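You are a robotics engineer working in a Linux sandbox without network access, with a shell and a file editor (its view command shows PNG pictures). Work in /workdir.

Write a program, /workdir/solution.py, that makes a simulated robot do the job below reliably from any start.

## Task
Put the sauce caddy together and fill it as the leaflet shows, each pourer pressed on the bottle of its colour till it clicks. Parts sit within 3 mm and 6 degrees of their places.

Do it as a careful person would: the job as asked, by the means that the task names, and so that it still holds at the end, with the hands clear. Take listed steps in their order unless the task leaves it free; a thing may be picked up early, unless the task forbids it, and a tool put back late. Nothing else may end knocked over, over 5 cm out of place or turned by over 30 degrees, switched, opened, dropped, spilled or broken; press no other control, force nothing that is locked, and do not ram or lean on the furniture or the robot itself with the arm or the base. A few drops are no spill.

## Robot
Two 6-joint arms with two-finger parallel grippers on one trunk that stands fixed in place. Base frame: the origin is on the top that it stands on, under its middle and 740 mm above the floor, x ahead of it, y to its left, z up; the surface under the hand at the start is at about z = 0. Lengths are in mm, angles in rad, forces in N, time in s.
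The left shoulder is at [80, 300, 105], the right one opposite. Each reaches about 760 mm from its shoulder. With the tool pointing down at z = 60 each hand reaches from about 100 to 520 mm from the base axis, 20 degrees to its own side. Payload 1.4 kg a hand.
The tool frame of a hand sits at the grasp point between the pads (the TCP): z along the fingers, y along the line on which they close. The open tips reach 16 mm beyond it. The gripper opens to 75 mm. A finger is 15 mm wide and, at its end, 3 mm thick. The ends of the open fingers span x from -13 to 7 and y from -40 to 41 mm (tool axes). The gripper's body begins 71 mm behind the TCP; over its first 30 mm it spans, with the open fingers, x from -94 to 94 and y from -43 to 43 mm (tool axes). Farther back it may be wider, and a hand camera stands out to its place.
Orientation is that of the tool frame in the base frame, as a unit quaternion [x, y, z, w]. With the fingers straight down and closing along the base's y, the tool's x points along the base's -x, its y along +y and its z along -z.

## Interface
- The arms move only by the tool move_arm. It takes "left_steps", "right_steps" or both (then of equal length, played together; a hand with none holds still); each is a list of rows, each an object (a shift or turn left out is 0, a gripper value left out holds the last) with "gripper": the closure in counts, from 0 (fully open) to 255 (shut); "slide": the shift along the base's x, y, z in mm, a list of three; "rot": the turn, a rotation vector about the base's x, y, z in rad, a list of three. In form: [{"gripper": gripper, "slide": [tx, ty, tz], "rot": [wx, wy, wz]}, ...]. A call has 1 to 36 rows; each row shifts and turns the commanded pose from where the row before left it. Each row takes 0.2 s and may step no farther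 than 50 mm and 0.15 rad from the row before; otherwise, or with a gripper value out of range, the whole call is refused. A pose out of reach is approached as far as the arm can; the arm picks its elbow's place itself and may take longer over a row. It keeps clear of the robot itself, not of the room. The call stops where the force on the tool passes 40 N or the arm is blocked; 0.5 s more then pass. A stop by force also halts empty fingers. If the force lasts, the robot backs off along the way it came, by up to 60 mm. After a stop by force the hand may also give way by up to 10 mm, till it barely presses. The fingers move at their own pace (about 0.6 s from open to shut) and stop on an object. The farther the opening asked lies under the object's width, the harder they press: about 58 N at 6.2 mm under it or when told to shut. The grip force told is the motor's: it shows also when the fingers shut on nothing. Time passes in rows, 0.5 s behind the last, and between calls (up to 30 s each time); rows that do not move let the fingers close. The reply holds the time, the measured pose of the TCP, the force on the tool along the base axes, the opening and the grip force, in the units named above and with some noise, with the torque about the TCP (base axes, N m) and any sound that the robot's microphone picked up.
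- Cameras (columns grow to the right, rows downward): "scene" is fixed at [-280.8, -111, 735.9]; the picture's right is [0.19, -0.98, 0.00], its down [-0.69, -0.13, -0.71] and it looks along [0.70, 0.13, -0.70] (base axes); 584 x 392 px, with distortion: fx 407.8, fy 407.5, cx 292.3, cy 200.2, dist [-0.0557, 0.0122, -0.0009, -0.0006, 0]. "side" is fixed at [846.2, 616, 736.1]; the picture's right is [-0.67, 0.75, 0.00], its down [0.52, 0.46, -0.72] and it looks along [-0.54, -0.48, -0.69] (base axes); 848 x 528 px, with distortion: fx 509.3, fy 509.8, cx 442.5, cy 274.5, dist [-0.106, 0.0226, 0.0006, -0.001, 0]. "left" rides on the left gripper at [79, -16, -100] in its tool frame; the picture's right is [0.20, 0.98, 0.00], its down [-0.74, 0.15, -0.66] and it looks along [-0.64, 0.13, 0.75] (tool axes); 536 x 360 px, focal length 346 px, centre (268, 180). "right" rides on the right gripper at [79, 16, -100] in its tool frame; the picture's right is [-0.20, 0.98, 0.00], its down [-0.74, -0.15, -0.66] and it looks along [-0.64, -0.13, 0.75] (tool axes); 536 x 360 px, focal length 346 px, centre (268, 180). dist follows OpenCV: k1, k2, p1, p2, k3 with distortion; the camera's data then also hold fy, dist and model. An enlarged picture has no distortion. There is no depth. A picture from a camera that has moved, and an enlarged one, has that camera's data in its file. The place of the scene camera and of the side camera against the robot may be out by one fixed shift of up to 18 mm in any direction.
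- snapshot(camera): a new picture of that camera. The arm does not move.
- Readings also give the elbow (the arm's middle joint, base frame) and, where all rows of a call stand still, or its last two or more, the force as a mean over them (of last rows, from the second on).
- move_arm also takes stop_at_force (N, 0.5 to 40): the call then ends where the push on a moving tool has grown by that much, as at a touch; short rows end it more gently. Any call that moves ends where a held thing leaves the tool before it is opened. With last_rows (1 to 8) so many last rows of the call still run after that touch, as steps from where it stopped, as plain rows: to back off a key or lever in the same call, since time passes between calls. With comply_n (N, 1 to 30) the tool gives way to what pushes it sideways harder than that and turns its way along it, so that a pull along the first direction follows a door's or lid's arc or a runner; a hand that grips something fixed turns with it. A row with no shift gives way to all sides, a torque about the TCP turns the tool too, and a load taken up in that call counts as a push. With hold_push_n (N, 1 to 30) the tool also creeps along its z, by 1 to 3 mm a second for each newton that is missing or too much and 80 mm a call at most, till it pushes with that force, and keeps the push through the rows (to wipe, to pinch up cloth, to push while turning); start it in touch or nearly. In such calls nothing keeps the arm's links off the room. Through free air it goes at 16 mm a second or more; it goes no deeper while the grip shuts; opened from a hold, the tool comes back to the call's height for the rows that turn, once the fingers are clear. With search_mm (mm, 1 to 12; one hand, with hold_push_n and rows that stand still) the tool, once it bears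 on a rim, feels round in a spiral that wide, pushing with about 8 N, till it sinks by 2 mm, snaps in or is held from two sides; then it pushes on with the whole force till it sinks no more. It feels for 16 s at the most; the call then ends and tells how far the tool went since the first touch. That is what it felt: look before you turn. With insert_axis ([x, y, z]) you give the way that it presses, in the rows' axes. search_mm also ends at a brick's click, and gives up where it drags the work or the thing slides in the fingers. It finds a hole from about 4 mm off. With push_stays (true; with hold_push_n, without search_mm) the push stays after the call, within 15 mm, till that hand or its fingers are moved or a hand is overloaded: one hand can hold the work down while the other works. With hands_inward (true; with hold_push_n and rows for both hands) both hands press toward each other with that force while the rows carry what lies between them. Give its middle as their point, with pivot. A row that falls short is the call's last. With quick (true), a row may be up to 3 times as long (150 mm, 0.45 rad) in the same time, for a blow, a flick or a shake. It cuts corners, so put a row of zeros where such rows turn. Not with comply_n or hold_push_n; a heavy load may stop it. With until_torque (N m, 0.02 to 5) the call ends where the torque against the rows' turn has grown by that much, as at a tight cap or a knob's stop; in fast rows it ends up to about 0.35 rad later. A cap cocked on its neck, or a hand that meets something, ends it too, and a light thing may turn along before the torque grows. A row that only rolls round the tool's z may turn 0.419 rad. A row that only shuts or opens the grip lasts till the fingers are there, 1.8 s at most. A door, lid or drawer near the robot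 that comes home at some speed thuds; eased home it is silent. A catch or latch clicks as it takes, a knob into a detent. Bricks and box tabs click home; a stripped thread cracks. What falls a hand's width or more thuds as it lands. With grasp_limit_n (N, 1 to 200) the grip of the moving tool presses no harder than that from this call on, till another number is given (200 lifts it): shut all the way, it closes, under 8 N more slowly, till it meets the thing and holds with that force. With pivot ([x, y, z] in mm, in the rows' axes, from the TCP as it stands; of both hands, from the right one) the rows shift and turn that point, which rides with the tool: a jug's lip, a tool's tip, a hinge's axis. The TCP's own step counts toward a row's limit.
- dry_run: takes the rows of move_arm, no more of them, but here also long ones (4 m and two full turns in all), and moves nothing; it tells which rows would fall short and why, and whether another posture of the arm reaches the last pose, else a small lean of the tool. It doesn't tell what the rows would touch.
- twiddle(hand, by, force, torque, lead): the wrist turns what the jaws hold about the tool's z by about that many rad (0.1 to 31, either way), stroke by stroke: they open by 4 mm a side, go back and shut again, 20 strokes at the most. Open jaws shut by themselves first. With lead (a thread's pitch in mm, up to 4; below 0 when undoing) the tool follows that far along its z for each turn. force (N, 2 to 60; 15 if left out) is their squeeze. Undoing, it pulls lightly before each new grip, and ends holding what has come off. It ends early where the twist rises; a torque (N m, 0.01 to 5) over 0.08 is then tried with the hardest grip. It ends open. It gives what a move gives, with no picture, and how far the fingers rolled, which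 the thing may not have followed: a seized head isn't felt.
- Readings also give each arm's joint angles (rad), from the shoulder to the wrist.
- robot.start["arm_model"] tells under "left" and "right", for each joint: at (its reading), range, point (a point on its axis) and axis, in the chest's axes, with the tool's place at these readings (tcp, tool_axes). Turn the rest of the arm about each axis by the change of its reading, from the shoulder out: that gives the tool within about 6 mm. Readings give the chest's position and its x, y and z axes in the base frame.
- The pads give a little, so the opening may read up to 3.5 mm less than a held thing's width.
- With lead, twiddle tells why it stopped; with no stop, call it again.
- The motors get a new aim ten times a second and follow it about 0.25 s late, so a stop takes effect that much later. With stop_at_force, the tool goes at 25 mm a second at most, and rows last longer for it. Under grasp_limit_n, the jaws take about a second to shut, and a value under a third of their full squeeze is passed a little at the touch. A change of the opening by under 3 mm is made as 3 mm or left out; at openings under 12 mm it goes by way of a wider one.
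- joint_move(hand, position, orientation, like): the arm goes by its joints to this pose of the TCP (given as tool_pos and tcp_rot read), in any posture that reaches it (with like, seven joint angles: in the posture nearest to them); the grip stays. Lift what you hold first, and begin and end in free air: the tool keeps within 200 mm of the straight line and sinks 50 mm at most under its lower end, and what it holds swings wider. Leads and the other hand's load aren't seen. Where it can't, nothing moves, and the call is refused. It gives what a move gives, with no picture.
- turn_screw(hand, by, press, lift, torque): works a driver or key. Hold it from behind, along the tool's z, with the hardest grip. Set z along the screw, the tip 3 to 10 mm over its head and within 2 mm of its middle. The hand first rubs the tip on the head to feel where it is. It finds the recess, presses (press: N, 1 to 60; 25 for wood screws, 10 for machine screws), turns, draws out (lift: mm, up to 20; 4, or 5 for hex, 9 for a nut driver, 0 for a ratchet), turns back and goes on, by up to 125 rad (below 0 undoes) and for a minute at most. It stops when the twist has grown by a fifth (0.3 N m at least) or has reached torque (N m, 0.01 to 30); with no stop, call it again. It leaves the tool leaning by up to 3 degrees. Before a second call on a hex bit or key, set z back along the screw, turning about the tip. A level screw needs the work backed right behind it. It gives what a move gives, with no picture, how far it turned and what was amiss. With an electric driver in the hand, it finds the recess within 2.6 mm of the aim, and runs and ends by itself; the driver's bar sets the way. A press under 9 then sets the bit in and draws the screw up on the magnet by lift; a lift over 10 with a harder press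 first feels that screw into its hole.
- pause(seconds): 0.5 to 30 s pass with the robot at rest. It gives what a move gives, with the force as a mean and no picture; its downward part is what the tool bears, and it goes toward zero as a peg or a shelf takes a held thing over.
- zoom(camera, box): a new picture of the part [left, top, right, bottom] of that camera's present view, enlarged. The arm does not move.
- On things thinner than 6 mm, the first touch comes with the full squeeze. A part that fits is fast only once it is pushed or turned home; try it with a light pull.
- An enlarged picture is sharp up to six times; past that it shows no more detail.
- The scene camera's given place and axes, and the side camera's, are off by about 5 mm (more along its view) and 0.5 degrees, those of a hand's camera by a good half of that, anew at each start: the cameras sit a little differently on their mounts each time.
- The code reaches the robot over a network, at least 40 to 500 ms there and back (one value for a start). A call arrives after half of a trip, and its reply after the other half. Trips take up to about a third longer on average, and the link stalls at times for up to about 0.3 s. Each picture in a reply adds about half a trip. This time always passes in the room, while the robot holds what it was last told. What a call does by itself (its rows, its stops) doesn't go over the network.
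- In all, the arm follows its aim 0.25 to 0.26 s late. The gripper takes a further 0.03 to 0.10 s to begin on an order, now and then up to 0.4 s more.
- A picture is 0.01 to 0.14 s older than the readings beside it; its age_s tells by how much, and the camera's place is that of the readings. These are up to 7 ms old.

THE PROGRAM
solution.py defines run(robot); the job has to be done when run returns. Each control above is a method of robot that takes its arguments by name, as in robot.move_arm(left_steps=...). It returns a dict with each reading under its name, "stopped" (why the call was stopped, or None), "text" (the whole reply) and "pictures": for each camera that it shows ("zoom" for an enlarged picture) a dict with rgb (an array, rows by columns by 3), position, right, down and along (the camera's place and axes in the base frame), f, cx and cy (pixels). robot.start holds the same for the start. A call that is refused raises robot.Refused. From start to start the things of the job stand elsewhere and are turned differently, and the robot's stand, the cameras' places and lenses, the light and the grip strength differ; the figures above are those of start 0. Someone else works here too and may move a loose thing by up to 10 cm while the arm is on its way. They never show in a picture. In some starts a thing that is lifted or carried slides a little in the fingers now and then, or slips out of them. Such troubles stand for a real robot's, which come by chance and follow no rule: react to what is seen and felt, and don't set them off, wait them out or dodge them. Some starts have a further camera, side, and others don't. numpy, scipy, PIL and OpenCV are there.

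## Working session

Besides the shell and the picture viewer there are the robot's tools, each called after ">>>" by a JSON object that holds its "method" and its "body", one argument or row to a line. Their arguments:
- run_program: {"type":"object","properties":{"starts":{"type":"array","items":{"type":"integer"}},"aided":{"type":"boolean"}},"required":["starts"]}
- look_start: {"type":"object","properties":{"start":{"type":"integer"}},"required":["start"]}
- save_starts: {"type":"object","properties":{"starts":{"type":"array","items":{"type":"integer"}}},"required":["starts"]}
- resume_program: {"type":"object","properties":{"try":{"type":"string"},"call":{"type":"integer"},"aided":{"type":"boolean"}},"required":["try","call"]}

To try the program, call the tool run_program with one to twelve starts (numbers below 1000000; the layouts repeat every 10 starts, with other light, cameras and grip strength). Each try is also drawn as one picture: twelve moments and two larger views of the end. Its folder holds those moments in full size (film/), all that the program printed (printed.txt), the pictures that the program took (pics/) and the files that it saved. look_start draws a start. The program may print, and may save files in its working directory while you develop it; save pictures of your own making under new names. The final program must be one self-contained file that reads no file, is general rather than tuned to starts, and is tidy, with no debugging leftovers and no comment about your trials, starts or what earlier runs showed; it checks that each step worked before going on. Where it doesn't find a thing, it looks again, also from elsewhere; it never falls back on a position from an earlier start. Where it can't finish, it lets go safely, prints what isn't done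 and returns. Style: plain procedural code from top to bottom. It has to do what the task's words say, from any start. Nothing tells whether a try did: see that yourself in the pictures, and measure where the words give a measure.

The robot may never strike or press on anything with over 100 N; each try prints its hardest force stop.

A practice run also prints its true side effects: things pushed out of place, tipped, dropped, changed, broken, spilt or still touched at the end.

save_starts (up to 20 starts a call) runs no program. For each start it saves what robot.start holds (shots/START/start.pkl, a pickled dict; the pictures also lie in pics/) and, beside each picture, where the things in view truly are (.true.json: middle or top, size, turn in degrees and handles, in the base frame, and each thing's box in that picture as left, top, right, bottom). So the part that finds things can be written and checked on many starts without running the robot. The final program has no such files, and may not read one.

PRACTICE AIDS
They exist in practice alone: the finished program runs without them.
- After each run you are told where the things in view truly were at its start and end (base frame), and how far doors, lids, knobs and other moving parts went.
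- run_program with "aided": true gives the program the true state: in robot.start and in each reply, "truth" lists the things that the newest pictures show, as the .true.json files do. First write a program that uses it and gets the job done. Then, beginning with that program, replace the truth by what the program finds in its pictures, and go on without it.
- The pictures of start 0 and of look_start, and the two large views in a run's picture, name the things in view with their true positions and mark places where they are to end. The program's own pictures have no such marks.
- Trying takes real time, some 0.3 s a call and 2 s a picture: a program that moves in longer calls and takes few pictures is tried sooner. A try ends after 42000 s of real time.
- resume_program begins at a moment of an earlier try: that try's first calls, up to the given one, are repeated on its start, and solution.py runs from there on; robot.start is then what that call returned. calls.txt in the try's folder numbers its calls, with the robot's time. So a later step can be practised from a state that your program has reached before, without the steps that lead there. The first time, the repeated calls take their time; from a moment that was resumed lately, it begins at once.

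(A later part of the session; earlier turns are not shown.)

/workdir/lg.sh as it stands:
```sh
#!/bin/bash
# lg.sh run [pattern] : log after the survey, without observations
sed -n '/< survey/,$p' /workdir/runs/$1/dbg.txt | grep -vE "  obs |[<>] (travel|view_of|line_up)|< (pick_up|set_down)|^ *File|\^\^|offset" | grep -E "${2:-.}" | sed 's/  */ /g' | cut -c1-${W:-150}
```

```bash
cd /workdir; W=190 ./lg.sh 034_start81 "." | grep -vE "JUMP (caddy|first|second|handle|yellow bottle|blue bottle|red pourer)" | awk '$1>=760 && $1<=1010' | grep -v " feel " | head -130
```

```text
 760 press 2 red pourer bel [-0.6 0.9 2.1] lean 0.2 true [-1. -0.1 1.5] tilt 0 0 F [2.5 1.5 1. ] bot [-0.6 -0.2 0. ]
 762 press 3 red pourer bel [0.2 0.7 1. ] lean 0.2 true [-1. -0.1 0.5] tilt 0 0 F [0.7 0.5 0.9] bot [-0.6 -0.2 0. ]
 763 press 4 red pourer bel [-0.3 1. 0.8] lean 0.3 true [-1. -0.1 1.5] tilt 0 0 F [1.2 0.7 5.7] bot [-0.6 -0.2 1. ]
 765 press 5 red pourer bel [0. 0.9 0.5] lean 0.3 true [-1. -0.1 1.5] tilt 0 0 F [ 0.2 -0.8 6.4] bot [-0.6 -0.2 1. ]
 766 press 6 red pourer bel [ 1.4 0.3 -0.3] lean 0.3 true [ 0. -0.1 1.5] tilt 0 0 F [-1.6 -1. 11.9] bot [-0.6 -0.2 1. ]
 768 press 7 red pourer bel [ 1.3 0.6 -0.7] lean 0.4 true [ 0. -0.1 1.5] tilt 1 0 F [-0.7 0.1 15.9] bot [-0.6 -0.2 1. ]
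 769 KEY heard snap
 769 press 8 red pourer bel [ 0.6 0.8 -2. ] lean 0.5 true [ 0. -0.1 0.5] tilt 1 0 F [-1.1 -0.5 18.3] bot [-0.6 -0.2 1. ]
 772 < press_on True cpu 0.1
 772 > set_down red bottle caddy
 778 seated red bottle bel [0.1 0.1 1.4] lean 0.2 true [ 0.6 -0.5 0. ] tilt 0 0 F [ 0.2 0.9 -0.9]
 782 placed red bottle bel [ 0.1 -1. 0. ] lean 0.1 true [ 0.6 -1.4 0. ] tilt 0 0
 782 plan blue pourer left cost 1.9 tilt 40
 782 > pick_up blue pourer left
 782 FAKE ('blue pourer', -50, 70, 0)
 788 JUMP blue pourer [ 50. -70. 0.] on None at [544.0, 77.0, 15.0] tilt 0
 801 gripped blue pourer width 28.0 force 57.2
 802 > lead_in blue pourer blue bottle
 810 JUMP blue pourer [-34.2 -14.7 1.5] on left at [361.0, -166.0, 141.0] tilt 0
 814 JUMP blue pourer [-1.5 2.5 -7.2] on left at [365.0, -174.0, 124.0] tilt 10
 836 lined blue pourer bel [-0.3 0.2 17. ] lean 0.3 true [ 9. -81. 13.5] tilt 7 0 F [-0.9 1.5 -0.8] bot [ 0.8 -0.1 -0. ]
 850 lowered blue pourer bel [ 1.8 -0.3 11.6] lean 0.4 true [ 11. -82. 9.5] tilt 8 0 F [-1.5 -0.1 2.1] bot [ 0.8 -0.1 -0. ]
 870 JUMP blue pourer [-0.7 3.1 6. ] on left at [362.0, -169.0, 134.0] tilt 2
 881 JUMP blue pourer [-1.7 2.8 6.1] on left at [355.0, -157.0, 132.0] tilt 12
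 887 SETBACK the blue pourer can't be held over its place
 887 > recover
 890 > still_there caddy
 890 < still_there True cpu 0.1
 890 > still_there holder
 890 < still_there True cpu 1.6
 890 > still_there chilli pot
 890 < still_there True cpu 0.3
 890 > still_there pepper shaker
 890 < still_there True cpu 0.6
 890 > still_there toothpick pot
 890 < still_there True cpu 0.2
 890 > still_there yellow pourer
 890 < still_there True cpu 0.0
 890 < recover None cpu 2.9
 890 > lead_in blue pourer blue bottle
 904 JUMP red bottle [-6.9 6.8 0. ] on caddy at [298.0, -116.0, 58.0] tilt 0
 904 JUMP blue pourer [-71. 31.1 0.2] on left at [285.0, -128.0, 148.0] tilt 12
 908 JUMP red bottle [ 6.3 -8.9 -0. ] on caddy at [298.0, -118.0, 58.0] tilt 1
 908 JUMP blue pourer [ 1.3 8.1 -2.1] on left at [286.0, -126.0, 142.0] tilt 6
 929 lined blue pourer bel [ 0.5 -1.6 16.7] lean 0.9 true [-62.9 -42.2 24.5] tilt 19 0 F [ 0.7 -2.2 10.7] bot [ 0.4 0.5 -0.2]
 944 lowered blue pourer bel [ 0.1 -1.4 6. ] lean 0.8 true [-64.9 -44.2 14.5] tilt 56 0 F [ 0.8 -3.3 12.3] bot [-0.6 1.5 0.8]
 944 < lead_in None cpu 1.6
 944 > press_on left
 945 JUMP red bottle [0. 7. 2.] on caddy at [300.0, -108.0, 59.0] tilt 7
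 945 press 2 blue pourer bel [-0.3 5.1 -0.4] lean 1.2 true [-64.9 -37.2 5.5] tilt 62 0 F [-0.9 -0.6 6. ] bot [-0.6 1.5 -0.2]
 947 press 3 blue pourer bel [ 2.1 1.1 -1.8] lean 0.3 true [-62.9 -41.2 4.5] tilt 61 0 F [ 1.3 -2.7 7.8] bot [-0.6 1.5 -0.2]
 948 press 4 blue pourer bel [-0.1 -1.8 -3.6] lean 1.1 true [-64.9 -44.2 3.5] tilt 60 0 F [ 0.7 -3.1 8.3] bot [-0.6 1.5 -0.2]
 950 press 5 blue pourer bel [-0.3 -2.3 -4.1] lean 1.1 true [-65.9 -44.2 3.5] tilt 60 0 F [-1.6 -0.2 7.3] bot [-0.6 1.5 -0.2]
 951 press 6 blue pourer bel [-0.6 -4.2 -5.9] lean 1.8 true [-65.9 -46.2 2.5] tilt 63 0 F [ 0.6 -3.3 10.2] bot [-0.6 1.5 -0.2]
 953 press 7 blue pourer bel [-0.4 -4.3 -6.6] lean 1.6 true [-65.9 -47.2 1.5] tilt 63 0 F [-1.9 -0.3 8.9] bot [-0.6 1.5 -0.2]
 954 press 8 blue pourer bel [-0.1 -5.1 -7.8] lean 1.6 true [-65.9 -49.2 0.5] tilt 66 0 F [-0.4 -3.4 11. ] bot [-0.6 0.5 -0.2]
 956 press 9 blue pourer bel [ 0.1 1. -11.1] lean 0.3 true [-64.9 -43.2 -5.5] tilt 85 0 F [-1. -1.6 8.4] bot [-0.6 0.5 -0.2]
 957 JUMP red bottle [2. 8. 1.] on caddy at [302.0, -101.0, 60.0] tilt 7
 957 press 10 blue pourer bel [ -3. 6.9 -18.8] lean 1.8 true [-69.9 -40.2 -14.5] tilt 88 0 F [-0.6 -2.1 3.4] bot [-0.6 1.5 -0.2]
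 958 press 11 blue pourer bel [ -4.8 6. -23.7] lean 1.8 true [-72.9 -40.2 -18.5] tilt 88 0 F [-1.9 -1.9 2.9] bot [-0.6 1.5 -0.2]
 960 press 12 blue pourer bel [ -4.5 4.3 -26.7] lean 1.2 true [-72.9 -42.2 -20.5] tilt 87 0 F [-1.4 -3.3 4.4] bot [-0.6 1.5 -0.2]
 962 press 13 blue pourer bel [ -3.1 1.9 -27.7] lean 1.0 true [-71.9 -44.2 -21.5] tilt 86 0 F [-1.8 -3.2 4.4] bot [-0.6 1.5 -0.2]
 963 press 14 blue pourer bel [ -1.5 0.4 -29.9] lean 0.7 true [-69.9 -46.2 -25.5] tilt 87 0 F [-1.7 -3.2 3.2] bot [-0.6 0.5 -0.2]
 964 press 15 blue pourer bel [ -0.5 -0.1 -32.9] lean 0.6 true [-69.9 -47.2 -27.5] tilt 87 0 F [-3.1 -1.1 1.9] bot [-1.6 0.5 -0.2]
 966 press 16 blue pourer bel [ 1.9 1.1 -35.3] lean 0.2 true [-67.9 -48.2 -31.5] tilt 87 0 F [-1.5 -2. 1.8] bot [-0.6 0.5 -0.2]
 968 press 17 blue pourer bel [ 2.3 0.2 -37.3] lean 0.4 true [-67.9 -48.2 -32.5] tilt 87 0 F [-1. -1.7 1.9] bot [-0.6 0.5 -0.2]
 969 press 18 blue pourer bel [ 3.2 -0.9 -38.1] lean 1.1 true [-66.9 -49.2 -34.5] tilt 87 0 F [ 0.7 -3.9 6.7] bot [-0.6 0.5 -0.2]
 970 press 19 blue pourer bel [ 3.2 -0.9 -38.5] lean 1.0 true [-65.9 -49.2 -34.5] tilt 87 0 F [ 0.3 -2.9 8.4] bot [-0.6 0.5 -0.2]
 972 press 20 blue pourer bel [ 3. -1.4 -38.9] lean 1.2 true [-65.9 -50.2 -34.5] tilt 87 0 F [-0.3 -1.3 9.7] bot [-0.6 0.5 -0.2]
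 973 press 21 blue pourer bel [ 3. -2. -39.5] lean 1.5 true [-66.9 -50.2 -33.5] tilt 87 0 F [-2.8 1. 9.9] bot [-1.6 0.5 -0.2]
 975 press 22 blue pourer bel [ 2.8 -2. -40. ] lean 1.4 true [-66.9 -50.2 -33.5] tilt 87 0 F [-3.2 2.3 11.5] bot [-1.6 0.5 -0.2]
 976 press 23 blue pourer bel [ 1.8 -2.5 -40.5] lean 1.1 true [-67.9 -50.2 -32.5] tilt 87 0 F [-2.1 2.1 14.2] bot [-1.6 0.5 0.8]
 978 press 24 blue pourer bel [ 1.1 -3.4 -40.8] lean 1.4 true [-67.9 -52.2 -32.5] tilt 86 0 F [-0.5 0.6 16.7] bot [-1.6 0.5 0.8]
 979 press 25 blue pourer bel [ 1.1 -3.5 -41.4] lean 1.3 true [-68.9 -52.2 -32.5] tilt 86 0 F [-2. 1.3 17.7] bot [-1.6 0.5 0.8]
 981 press 26 blue pourer bel [ 1. -3.6 -41.6] lean 1.4 true [-68.9 -52.2 -32.5] tilt 86 0 F [-1.3 0.7 19.5] bot [-1.6 0.5 0.8]
 982 press 27 blue pourer bel [ 1.2 -3.6 -42.2] lean 1.3 true [-68.9 -53.2 -32.5] tilt 86 0 F [-3.8 2.2 20.5] bot [-1.6 0.5 0.8]
 984 press 28 blue pourer bel [ 0.8 -3.5 -43.2] lean 1.4 true [-68.9 -53.2 -32.5] tilt 86 0 F [-3.1 1.2 22.9] bot [-1.6 0.5 0.8]
 986 press 29 blue pourer bel [ 0.7 -3.6 -43.4] lean 1.2 true [-68.9 -53.2 -32.5] tilt 86 0 F [-2.8 2. 23.3] bot [-1.6 0.5 0.8]
 987 press 30 blue pourer bel [ 0.4 -2.7 -44.7] lean 1.1 true [-68.9 -53.2 -32.5] tilt 86 0 F [-3.9 1.8 23.9] bot [-1.6 0.5 0.8]
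 994 JUMP red bottle [1. 7. 2.] on caddy at [306.0, -92.0, 61.0] tilt 24
 994 JUMP blue pourer [ 0.7 0.6 -10.3] on left at [280.0, -107.0, 107.0] tilt 91
 994 < press_on False cpu 0.2
 996 SETBACK the blue pourer did not click
 996 > recover
 998 > still_there caddy
 998 < still_there True cpu 0.6
 998 > still_there holder
 998 < still_there True cpu 1.8
 998 > still_there chilli pot
 998 < still_there True cpu 0.2
 998 > still_there pepper shaker
 998 < still_there True cpu 0.6
 998 > still_there toothpick pot
 998 < still_there True cpu 0.1
 998 > still_there yellow pourer
 998 < still_there True cpu 0.1
 998 < recover None cpu 3.6
 998 > lead_in blue pourer blue bottle
1008 JUMP red bottle [ -3.5 -12.6 0.2] on caddy at [306.0, -92.0, 61.0] tilt 24
1008 JUMP blue pourer [-5. 8. 4.1] on left at [282.0, -98.0, 137.0] tilt 89
```

```bash
cd /workdir; awk '$1>=772 && $1<=890' runs/034_start81/dbg.txt | grep -v " feel " | sed 's/  */ /g' | cut -c1-230 | head -90; cat src/d_belief.py
```

```text
 772 < press_on True cpu 0.1
 772 > set_down red bottle caddy
 773 obs 125 scene caddy OK sup 0.84 d2 0 n 337 step [ 0.1 0. 0.2 -0. 0. 0. ] sig [0.7 1.4 2.1]
 773 obs 124 right caddy OK sup 0.85 d2 0 n 246 step [ 0. -0.1 -0.1 0. -0. -0. ] sig [0.6 0.6 0.6]
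 773 obs 124 right red bottle OK sup 0.84 d2 2 n 73 step [-1.2 -1.5 0.7 -0. 0.2 -0. ] sig [1.2 1.6 1.2]
 773 obs 125 scene red bottle OK sup 0.84 d2 3 n 63 step [-3.4 -1.9 6.2 0.3 -0.1 -0. ] sig [3.3 2.2 6.1]
 773 obs 124 right red pourer OK sup 0.81 d2 2 n 101 step [ 0.4 1. -0.1 -0.3 0.1 -0. ] sig [0.9 1. 0.9]
 773 obs 125 scene red pourer OK sup 0.73 d2 2 n 54 step [ 2.1 1.5 -3. -0.1 0.1 -0. ] sig [ 6.7 4. 11.7]
 778 seated red bottle bel [0.1 0.1 1.4] lean 0.2 true [ 0.6 -0.5 0. ] tilt 0 0 F [ 0.2 0.9 -0.9]
 782 obs 127 scene caddy OK sup 0.85 d2 0 n 360 step [ 0.1 0.1 0. -0. -0. 0.1] sig [0.7 1.4 2.1]
 782 obs 126 right caddy OK sup 0.84 d2 5 n 169 step [-0.3 1.6 -0.3 0.1 0. 0.1] sig [0.8 0.8 0.7]
 782 obs 127 scene red bottle OK sup 0.84 d2 3 n 70 step [-2.4 -2.4 5.8 -0. 0. 0. ] sig [3.2 2.1 5.6]
 782 obs 126 right red pourer OK sup 0.83 d2 2 n 115 step [ 0.1 -0. 0.8 0. 0. -0. ] sig [0.9 1. 1.2]
 782 obs 127 scene red pourer OK sup 0.77 d2 5 n 120 step [-1.3 -0.7 3.7 -0. 0. -0. ] sig [ 5.9 3.5 10.2]
 782 placed red bottle bel [ 0.1 -1. 0. ] lean 0.1 true [ 0.6 -1.4 0. ] tilt 0 0
 782 < set_down None cpu 0.5
 782 plan blue pourer left cost 1.9 tilt 40
 782 > pick_up blue pourer left
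 782 FAKE ('blue pourer', -50, 70, 0)
 782 > travel right
 788 JUMP blue pourer [ 50. -70. 0.] on None at [544.0, 77.0, 15.0] tilt 0
 788 < travel True cpu 0.1
 789 > travel left
 794 < travel True cpu 0.0
 801 gripped blue pourer width 28.0 force 57.2
 802 < pick_up None cpu 0.2
 802 > lead_in blue pourer blue bottle
 802 > travel left
 810 JUMP blue pourer [-34.2 -14.7 1.5] on left at [361.0, -166.0, 141.0] tilt 0
 810 < travel True cpu 0.4
 810 obs 130 scene caddy OK sup 0.84 d2 1 n 274 step [-0.1 0.2 0.3 0. -0. -0. ] sig [0.7 1.6 2.4]
 810 obs 129 left blue pourer OK sup 0.59 d2 1 n 34 step [ 0.4 -0.8 -0.3 0. 0.1 0.1] sig [1.5 1. 1.6]
 810 obs 129 left blue pourer OK sup 0.59 d2 1 n 34 step [ 0.7 -0.7 -0.5 0. 0.1 0.1] sig [1.7 1.1 2.3]
 810 obs 129 left blue pourer OK sup 0.77 d2 16 n 34 step [ 1.6 -2.6 19.8 5. 8.3 0.3] sig [3.2 2. 5.9]
 814 JUMP blue pourer [-1.5 2.5 -7.2] on left at [365.0, -174.0, 124.0] tilt 10
 819 obs 132 scene caddy OK sup 0.84 d2 1 n 262 step [-0.1 0.4 0.6 0. -0. -0. ] sig [0.5 1.4 2.1]
 819 obs 131 left blue bottle OK sup 0.76 d2 4 n 33 step [-2.1 -0. -1.5 -0.1 0.1 0. ] sig [1.4 2.1 1.2]
 819 obs 131 left blue pourer OK sup 0.70 d2 19 n 39 step [ 1.8 0.8 -2.4 0.2 -0.2 -0.4] sig [1.7 0.4 0.6]
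 819 obs 131 left blue pourer OK sup 0.72 d2 4 n 39 step [-0.7 0.5 -2.7 -0.4 -0.7 -0. ] sig [1.9 0.7 1.7]
 819 obs 131 left blue pourer OK sup 0.72 d2 4 n 39 step [ 2.8 -1.9 -8. -3.2 -5.4 0.1] sig [3.2 1.7 5.5]
 827 obs 134 scene caddy OK sup 0.84 d2 1 n 262 step [-0.1 0.4 0.6 0. -0. -0. ] sig [0.5 1.4 2.1]
 827 obs 133 left blue pourer OK sup 0.69 d2 12 n 42 step [ 1.9 0.5 -1.1 0.3 0.6 -0.2] sig [1.4 0.4 0.4]
 827 obs 133 left blue pourer OK sup 0.73 d2 9 n 42 step [ 0.4 -0.4 -4.7 -1. -1.6 0. ] sig [1.6 0.6 1.7]
 827 obs 133 left blue pourer OK sup 0.75 d2 4 n 42 step [ 1.1 -0. -4.5 0.4 0.1 -0.2] sig [3.1 1.7 5.4]
 836 lined blue pourer bel [-0.3 0.2 17. ] lean 0.3 true [ 9. -81. 13.5] tilt 7 0 F [-0.9 1.5 -0.8] bot [ 0.8 -0.1 -0. ]
 850 lowered blue pourer bel [ 1.8 -0.3 11.6] lean 0.4 true [ 11. -82. 9.5] tilt 8 0 F [-1.5 -0.1 2.1] bot [ 0.8 -0.1 -0. ]
 852 > view_of right
 852 > travel right
 855 < travel True cpu 0.0
 855 < view_of cpu 0.1
 855 obs 137 scene caddy OK sup 0.84 d2 1 n 263 step [-0. 0.5 0.4 0. -0. -0. ] sig [0.7 1.6 2.2]
 855 obs 138 right caddy OK sup 0.84 d2 4 n 312 step [ 0.7 0. -0.9 -0. 0.2 0.1] sig [1.1 1. 1.2]
 855 obs 138 right blue bottle OK sup 0.69 d2 2 n 104 step [-0.5 -0.4 -0.3 -0. 0. 0. ] sig [2.1 1.6 1. ]
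 855 obs 136 left blue bottle OK sup 0.86 d2 1 n 33 step [ 0.1 0.1 -0.1 0. 0. -0. ] sig [0.9 2.2 1.2]
 855 obs 138 right blue pourer NO sup 0.36 d2 33 n 117 step [ 7. 1.5 -4.9 -1.5 -1.8 -0.5] sig [1.9 3.4 1.6]
 855 obs 136 left blue pourer OK sup 0.72 d2 9 n 42 step [-1. 0.2 0.8 0.6 1.6 0.1] sig [1.5 0.5 1.2]
 855 obs 138 right blue pourer NO sup 0.36 d2 23 n 117 step [ 7.2 1.4 -4.9 -1.6 -2.1 -0.4] sig [2. 3.4 2.3]
 855 obs 136 left blue pourer OK sup 0.73 d2 3 n 42 step [-1.3 0.5 0.4 0.3 1. 0. ] sig [1.7 0.7 2. ]
 855 obs 138 right blue pourer NO sup 0.65 d2 37 n 117 step [ 11.6 -3.6 -26. -6.4 -9.4 -0.2] sig [3.3 3.8 5.6]
 855 obs 136 left blue pourer OK sup 0.76 d2 5 n 42 step [ 3.5 -2.2 6.1 1.1 1.1 0.1] sig [3.1 1.7 5.5]
 855 obs 138 right blue pourer NO sup 0.55 d2 33 n 117 step [ 34.9 -12.6 -8.1 -6.9 -13.8 -1.4] sig [ 6.8 5.2 13.1]
 855 obs 136 left blue pourer OK sup 0.75 d2 15 n 42 step [ 19.6 -14.3 -19.5 -3.9 -6.7 1. ] sig [ 6.7 4. 13.1]
 865 obs 140 scene caddy OK sup 0.84 d2 1 n 266 step [-0.1 0.5 0.5 0. -0. -0. ] sig [0.5 1.4 2.1]
 865 obs 141 right caddy OK sup 0.84 d2 2 n 312 step [ 0.6 -0.2 -0.3 -0. 0.1 0. ] sig [0.8 0.4 0.6]
 865 obs 141 right blue bottle OK sup 0.72 d2 3 n 70 step [-0.8 0. -0.5 -0. 0. 0. ] sig [1.9 1.3 1. ]
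 865 obs 141 right blue bottle OK sup 0.72 d2 2 n 70 step [-0.5 -0.3 -0.4 -0.1 0. -0. ] sig [2.4 2. 1. ]
 865 obs 141 right blue pourer NO sup 0.34 d2 16 n 117 step [-1.4 -7.3 1.8 -0.1 -0.1 -0.2] sig [1.8 3.4 1.3]
 865 obs 139 left blue pourer OK sup 0.73 d2 2 n 42 step [-0.7 -0.2 0.4 -0.1 -0.3 0.1] sig [1.3 0.4 0.5]
 865 obs 141 right blue pourer NO sup 0.37 d2 12 n 117 step [ 3.3 2.9 1.5 0.2 0.8 -0.2] sig [2. 3.4 2. ]
 865 obs 139 left blue pourer OK sup 0.74 d2 5 n 42 step [-1.1 -0.9 0.4 -0.3 -0.5 0.2] sig [1.6 0.6 1.7]
 865 obs 141 right blue pourer NO sup 0.60 d2 42 n 117 step [18.1 -8. -0.1 -1.9 -2.5 -0.7] sig [3.3 3.8 5.6]
 865 obs 139 left blue pourer OK sup 0.76 d2 2 n 42 step [ 0.2 -1.5 0.4 -0.3 -0.6 0.4] sig [3.1 1.7 5.5]
 865 obs 141 right blue pourer OK sup 0.64 d2 7 n 117 step [ 5.5 -4.4 -18.3 -6.2 -7.3 0. ] sig [ 6.8 5.2 13.2]
 865 obs 139 left blue pourer OK sup 0.69 d2 3 n 48 step [ 0.9 -1. 0. -0.7 0.1 0.3] sig [1.4 1.8 0.9]
 870 JUMP blue pourer [-0.7 3.1 6. ] on left at [362.0, -169.0, 134.0] tilt 2
 876 obs 143 scene caddy OK sup 0.84 d2 1 n 285 step [-0.1 0.5 0.7 0. -0. -0. ] sig [0.5 1.4 2.1]
 876 obs 144 right caddy OK sup 0.84 d2 3 n 312 step [ 0.5 -0.3 -0.2 -0. 0.1 0. ] sig [0.8 0.4 0.5]
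 876 obs 144 right blue bottle OK sup 0.69 d2 1 n 76 step [-0.2 -0. -0. -0. 0. 0. ] sig [1.9 1.3 0.9]
 876 obs 144 right blue bottle OK sup 0.69 d2 1 n 76 step [-0.2 -0.1 -0. -0. 0. -0. ] sig [2.4 2. 1. ]
 876 obs 144 right blue bottle OK sup 0.70 d2 1 n 76 step [-0.2 -0.2 -0.1 -0.1 0.1 -0. ] sig [5.3 5.2 1.1]
 876 obs 144 right blue pourer NO sup 0.37 d2 35 n 117 step [ -2.5 -10. 2. -0.1 -0.2 -0.2] sig [1.5 3.4 1.2]
 876 obs 142 left blue pourer OK sup 0.51 d2 1 n 52 step [-0.8 -0.1 -0. 0.1 -0. 0.1] sig [1.2 0.5 0.6]
 876 obs 144 right blue pourer NO sup 0.36 d2 20 n 117 step [-1.1 -8.4 1. -0.3 -0.6 -0.1] sig [1.7 3.4 2. ]
 876 obs 142 left blue pourer OK sup 0.61 d2 24 n 52 step [-3.5 0.1 -4.1 -0.9 -1. 0.3] sig [1.5 0.7 1.7]
 876 obs 144 right blue pourer NO sup 0.63 d2 96 n 117 step [ 27.3 -0.4 -33.7 -11.1 -17.5 -1.6] sig [3.3 3.8 5.5]
 876 obs 142 left blue pourer OK sup 0.69 d2 21 n 52 step [11.3 -7.6 -1.7 -2.4 -2.9 0.1] sig [3.1 1.8 5.4]
 876 obs 144 right blue pourer OK sup 0.64 d2 10 n 117 step [ 5.8 -5.2 -19. -6.8 -7.3 -0.2] sig [ 7. 5.3 12.9]
 876 obs 142 left blue pourer OK sup 0.66 d2 0 n 48 step [-0.7 -0.7 0.2 -0.2 0.2 0.3] sig [1.5 1.9 1.1]
 881 JUMP blue pourer [-1.7 2.8 6.1] on left at [355.0, -157.0, 132.0] tilt 12
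 887 SETBACK the blue pourer can't be held over its place
# ------------------------------------------------------------------ what is believed

rig = {}      # the robot, its last reply, its cameras' data, and what has been heard, missed or doubted
arms = {}     # for each hand: its posture as read, its commanded pose, its opening and what it holds
belief = {}   # the filter's state: a pose or six joint values under each key
rests_on = {}  # for each thing: the thing or hand that carries it, or None for the table

# How far each error of an arm may go, in degrees for each joint: a fixed offset, a sag for each N m,
# a backlash, and what is left, which changes as the arm moves.
JOINT_ERRORS = {"offset": 2.5, "sag": (0, 0.15, 0.35, 0.5, 1, 1), "backlash": 0.15, "slack": 0.08}
KEYS = ["stand", "scene", "side"] + list(MODELS) + [(h, e) for h in SIDE for e in ("mount", "eye", *JOINT_ERRORS)]
SPAN = {key: slice(6 * i, 6 * i + 6) for i, key in enumerate(KEYS)}
covariance = np.zeros((6 * len(KEYS), 6 * len(KEYS)))
first_belief, first_doubts = {}, np.zeros(len(covariance))  # what was believed before any fit
NOWHERE = shift(0, 0, -5000)
chance = np.random.default_rng(0)


def believe(key, value, sigma):
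    """Begin anew with one part of the state."""
    belief[key] = first_belief[key] = value
    first_doubts[SPAN[key]] = sigma
    covariance[SPAN[key], :] = covariance[:, SPAN[key]] = 0
    doubt(key, sigma)



def doubt(key, sigma, frame=np.eye(4)):
    """Add to the uncertainty of one part of the state, along and about the axes of a frame."""
    steps = to_step(frame @ from_step(np.diag(sigma)) @ inv(frame))
    covariance[SPAN[key], SPAN[key]] += steps.T @ steps


def doubt_the_rig():
    """How uncertain the arms and cameras are before any picture."""
    believe("stand", np.eye(4), sigmas(5, 1))
    for camera in ("scene", "side"):
        believe(camera, np.eye(4), sigmas((10, 10, 13), 0.5))
    for hand in SIDE:
        believe((hand, "mount"), np.eye(4), sigmas(0.7, 0.2))
        believe((hand, "eye"), np.eye(4), sigmas((2.2, 2.2, 5), 0.35))
        for error, size in JOINT_ERRORS.items():
            believe((hand, error), np.zeros(6), np.radians(size) * np.ones(6))


def remember():
    return dict(belief), dict(rests_on), covariance.copy()


def recall(state):
    belief.update(state[0])
    rests_on.update(state[1])
    covariance[:] = state[2]


def put(name, carrier, pose, sigma):
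    rests_on[name] = carrier
    believe(name, pose, sigma)


def lose(name):
    """A thing that is not found counts as far below the table, out of everything's way."""
    rig["last seen"][name] = pose_of(name)
    put(name, None, NOWHERE, np.zeros(6))


def is_lost(name):
    return pose_of(name)[2, 3] < NOWHERE[2, 3] / 2


def nudged(value, step):
    return value + step if value.ndim == 1 else value @ from_step(step)


def base_of(hand):
    foot = shift(60, 300 * SIDE[hand], 0)
    return belief["stand"] @ foot @ belief[hand, "mount"] @ inv(foot)


def posture_of(hand, q, swing):
    """Joint readings, with the load on each joint and the side of its backlash that it lies on."""
    loads = joint_loads(hand, q)
    return dict(q=q, loads=loads, sides=np.r_[swing, np.tanh(loads[1:] / 0.05)])


def true_angles(hand, posture):
    return (posture["q"] + belief[hand, "offset"] + belief[hand, "slack"]
            + belief[hand, "sag"] * posture["loads"] + belief[hand, "backlash"] * posture["sides"])


def reading_for(hand, angles):
    """What the joints read when they truly stand at these angles."""
    return 2 * angles - true_angles(hand, posture_of(hand, angles, 0))


def pose_of(name, postures=None):
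    """Where a thing, a hand or (None) the table truly is."""
    if name is None:
        return np.eye(4)
    if name in SIDE:
        return base_of(name) @ tool_at(name, true_angles(name, (postures or arms)[name]))
    return pose_of(rests_on[name], postures) @ belief[name]


def keys_of(name):
    """The parts of the state that the pose of a thing, a hand or the table depends on."""
    if name in SIDE:
        return ["stand"] + [(name, error) for error in ("mount", *JOINT_ERRORS)]
    return [name] + keys_of(rests_on[name]) if name else []


def camera_pose(picture):
    camera = picture["camera"]
    seat = pose_of(camera, picture["arms"]) @ rig["eyes"][camera] if camera in SIDE else rig["eyes"][camera]
    return seat @ belief[(camera, "eye") if camera in SIDE else camera]


def seen_from(picture, name):
    return inv(camera_pose(picture)) @ pose_of(name, picture["arms"])


def sensitivity(picture, name):
    """How the pose of a thing against a camera changes with the state."""
    camera = picture["camera"]
    keys = keys_of(name) + (keys_of(camera) + [(camera, "eye")] if camera in SIDE else [camera])
    slope, back = np.zeros((6, len(covariance))), inv(seen_from(picture, name))
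    for key in dict.fromkeys(keys):
        value, poses = belief[key], []
        for step in 1e-5 * np.eye(6):
            belief[key] = nudged(value, step)
            poses.append(seen_from(picture, name))
        belief[key] = value
        slope[:, SPAN[key]] = to_step(back @ np.array(poses)).T / 1e-5
    return slope


def age_slack(hand, q):
    """Forget the leftover error of an arm, the more the farther it has moved since it was last seen."""
    keep, key = np.exp(-length(q - arms[hand]["seen at"]) / 0.4), (hand, "slack")
    arms[hand]["seen at"] = q
    belief[key] = keep * belief[key]
    covariance[SPAN[key], :] *= keep
    covariance[:, SPAN[key]] *= keep
    doubt(key, np.full(6, np.radians(JOINT_ERRORS["slack"]) * np.sqrt(1 - keep ** 2)))


def absorb(slope, miss, weight):
    """One Kalman update; the weight is the inverse covariance of the miss."""
    gain = covariance @ slope.T @ weight
    step = gain @ miss
    covariance[:] -= gain @ slope @ covariance
    covariance[:] = (covariance + covariance.T) / 2
    for key in belief:
        belief[key] = nudged(belief[key], step[SPAN[key]])


def carried_by(name):
    """The things that a thing or hand carries, also by way of others."""
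    return [other for other in rests_on if name in keys_of(rests_on[other]) or (name, "mount") in keys_of(other)]


def held_by(hand):
    return next((name for name in rests_on if rests_on[name] == hand), None)


def solids_of(names, postures=None):
    solids = []
    for name in names:
        pose = pose_of(name, postures)
        solids += [(pose @ frame, half, is_round) for frame, half, is_round in MODELS[name]["solids"]]
    return solids


def arm_balls(hand, angles, tool_balls):
    """The centres and radii of the balls that cover an arm at these true angles."""
    sets = LINK_BALLS + [tool_balls]
    centres = [apply(base_of(hand) @ pose, balls[:, :3]) for pose, balls in zip(link_poses(hand, angles), sets)]
    return np.concatenate(centres, -2), np.concatenate([balls[:, 3] for balls in sets])
```

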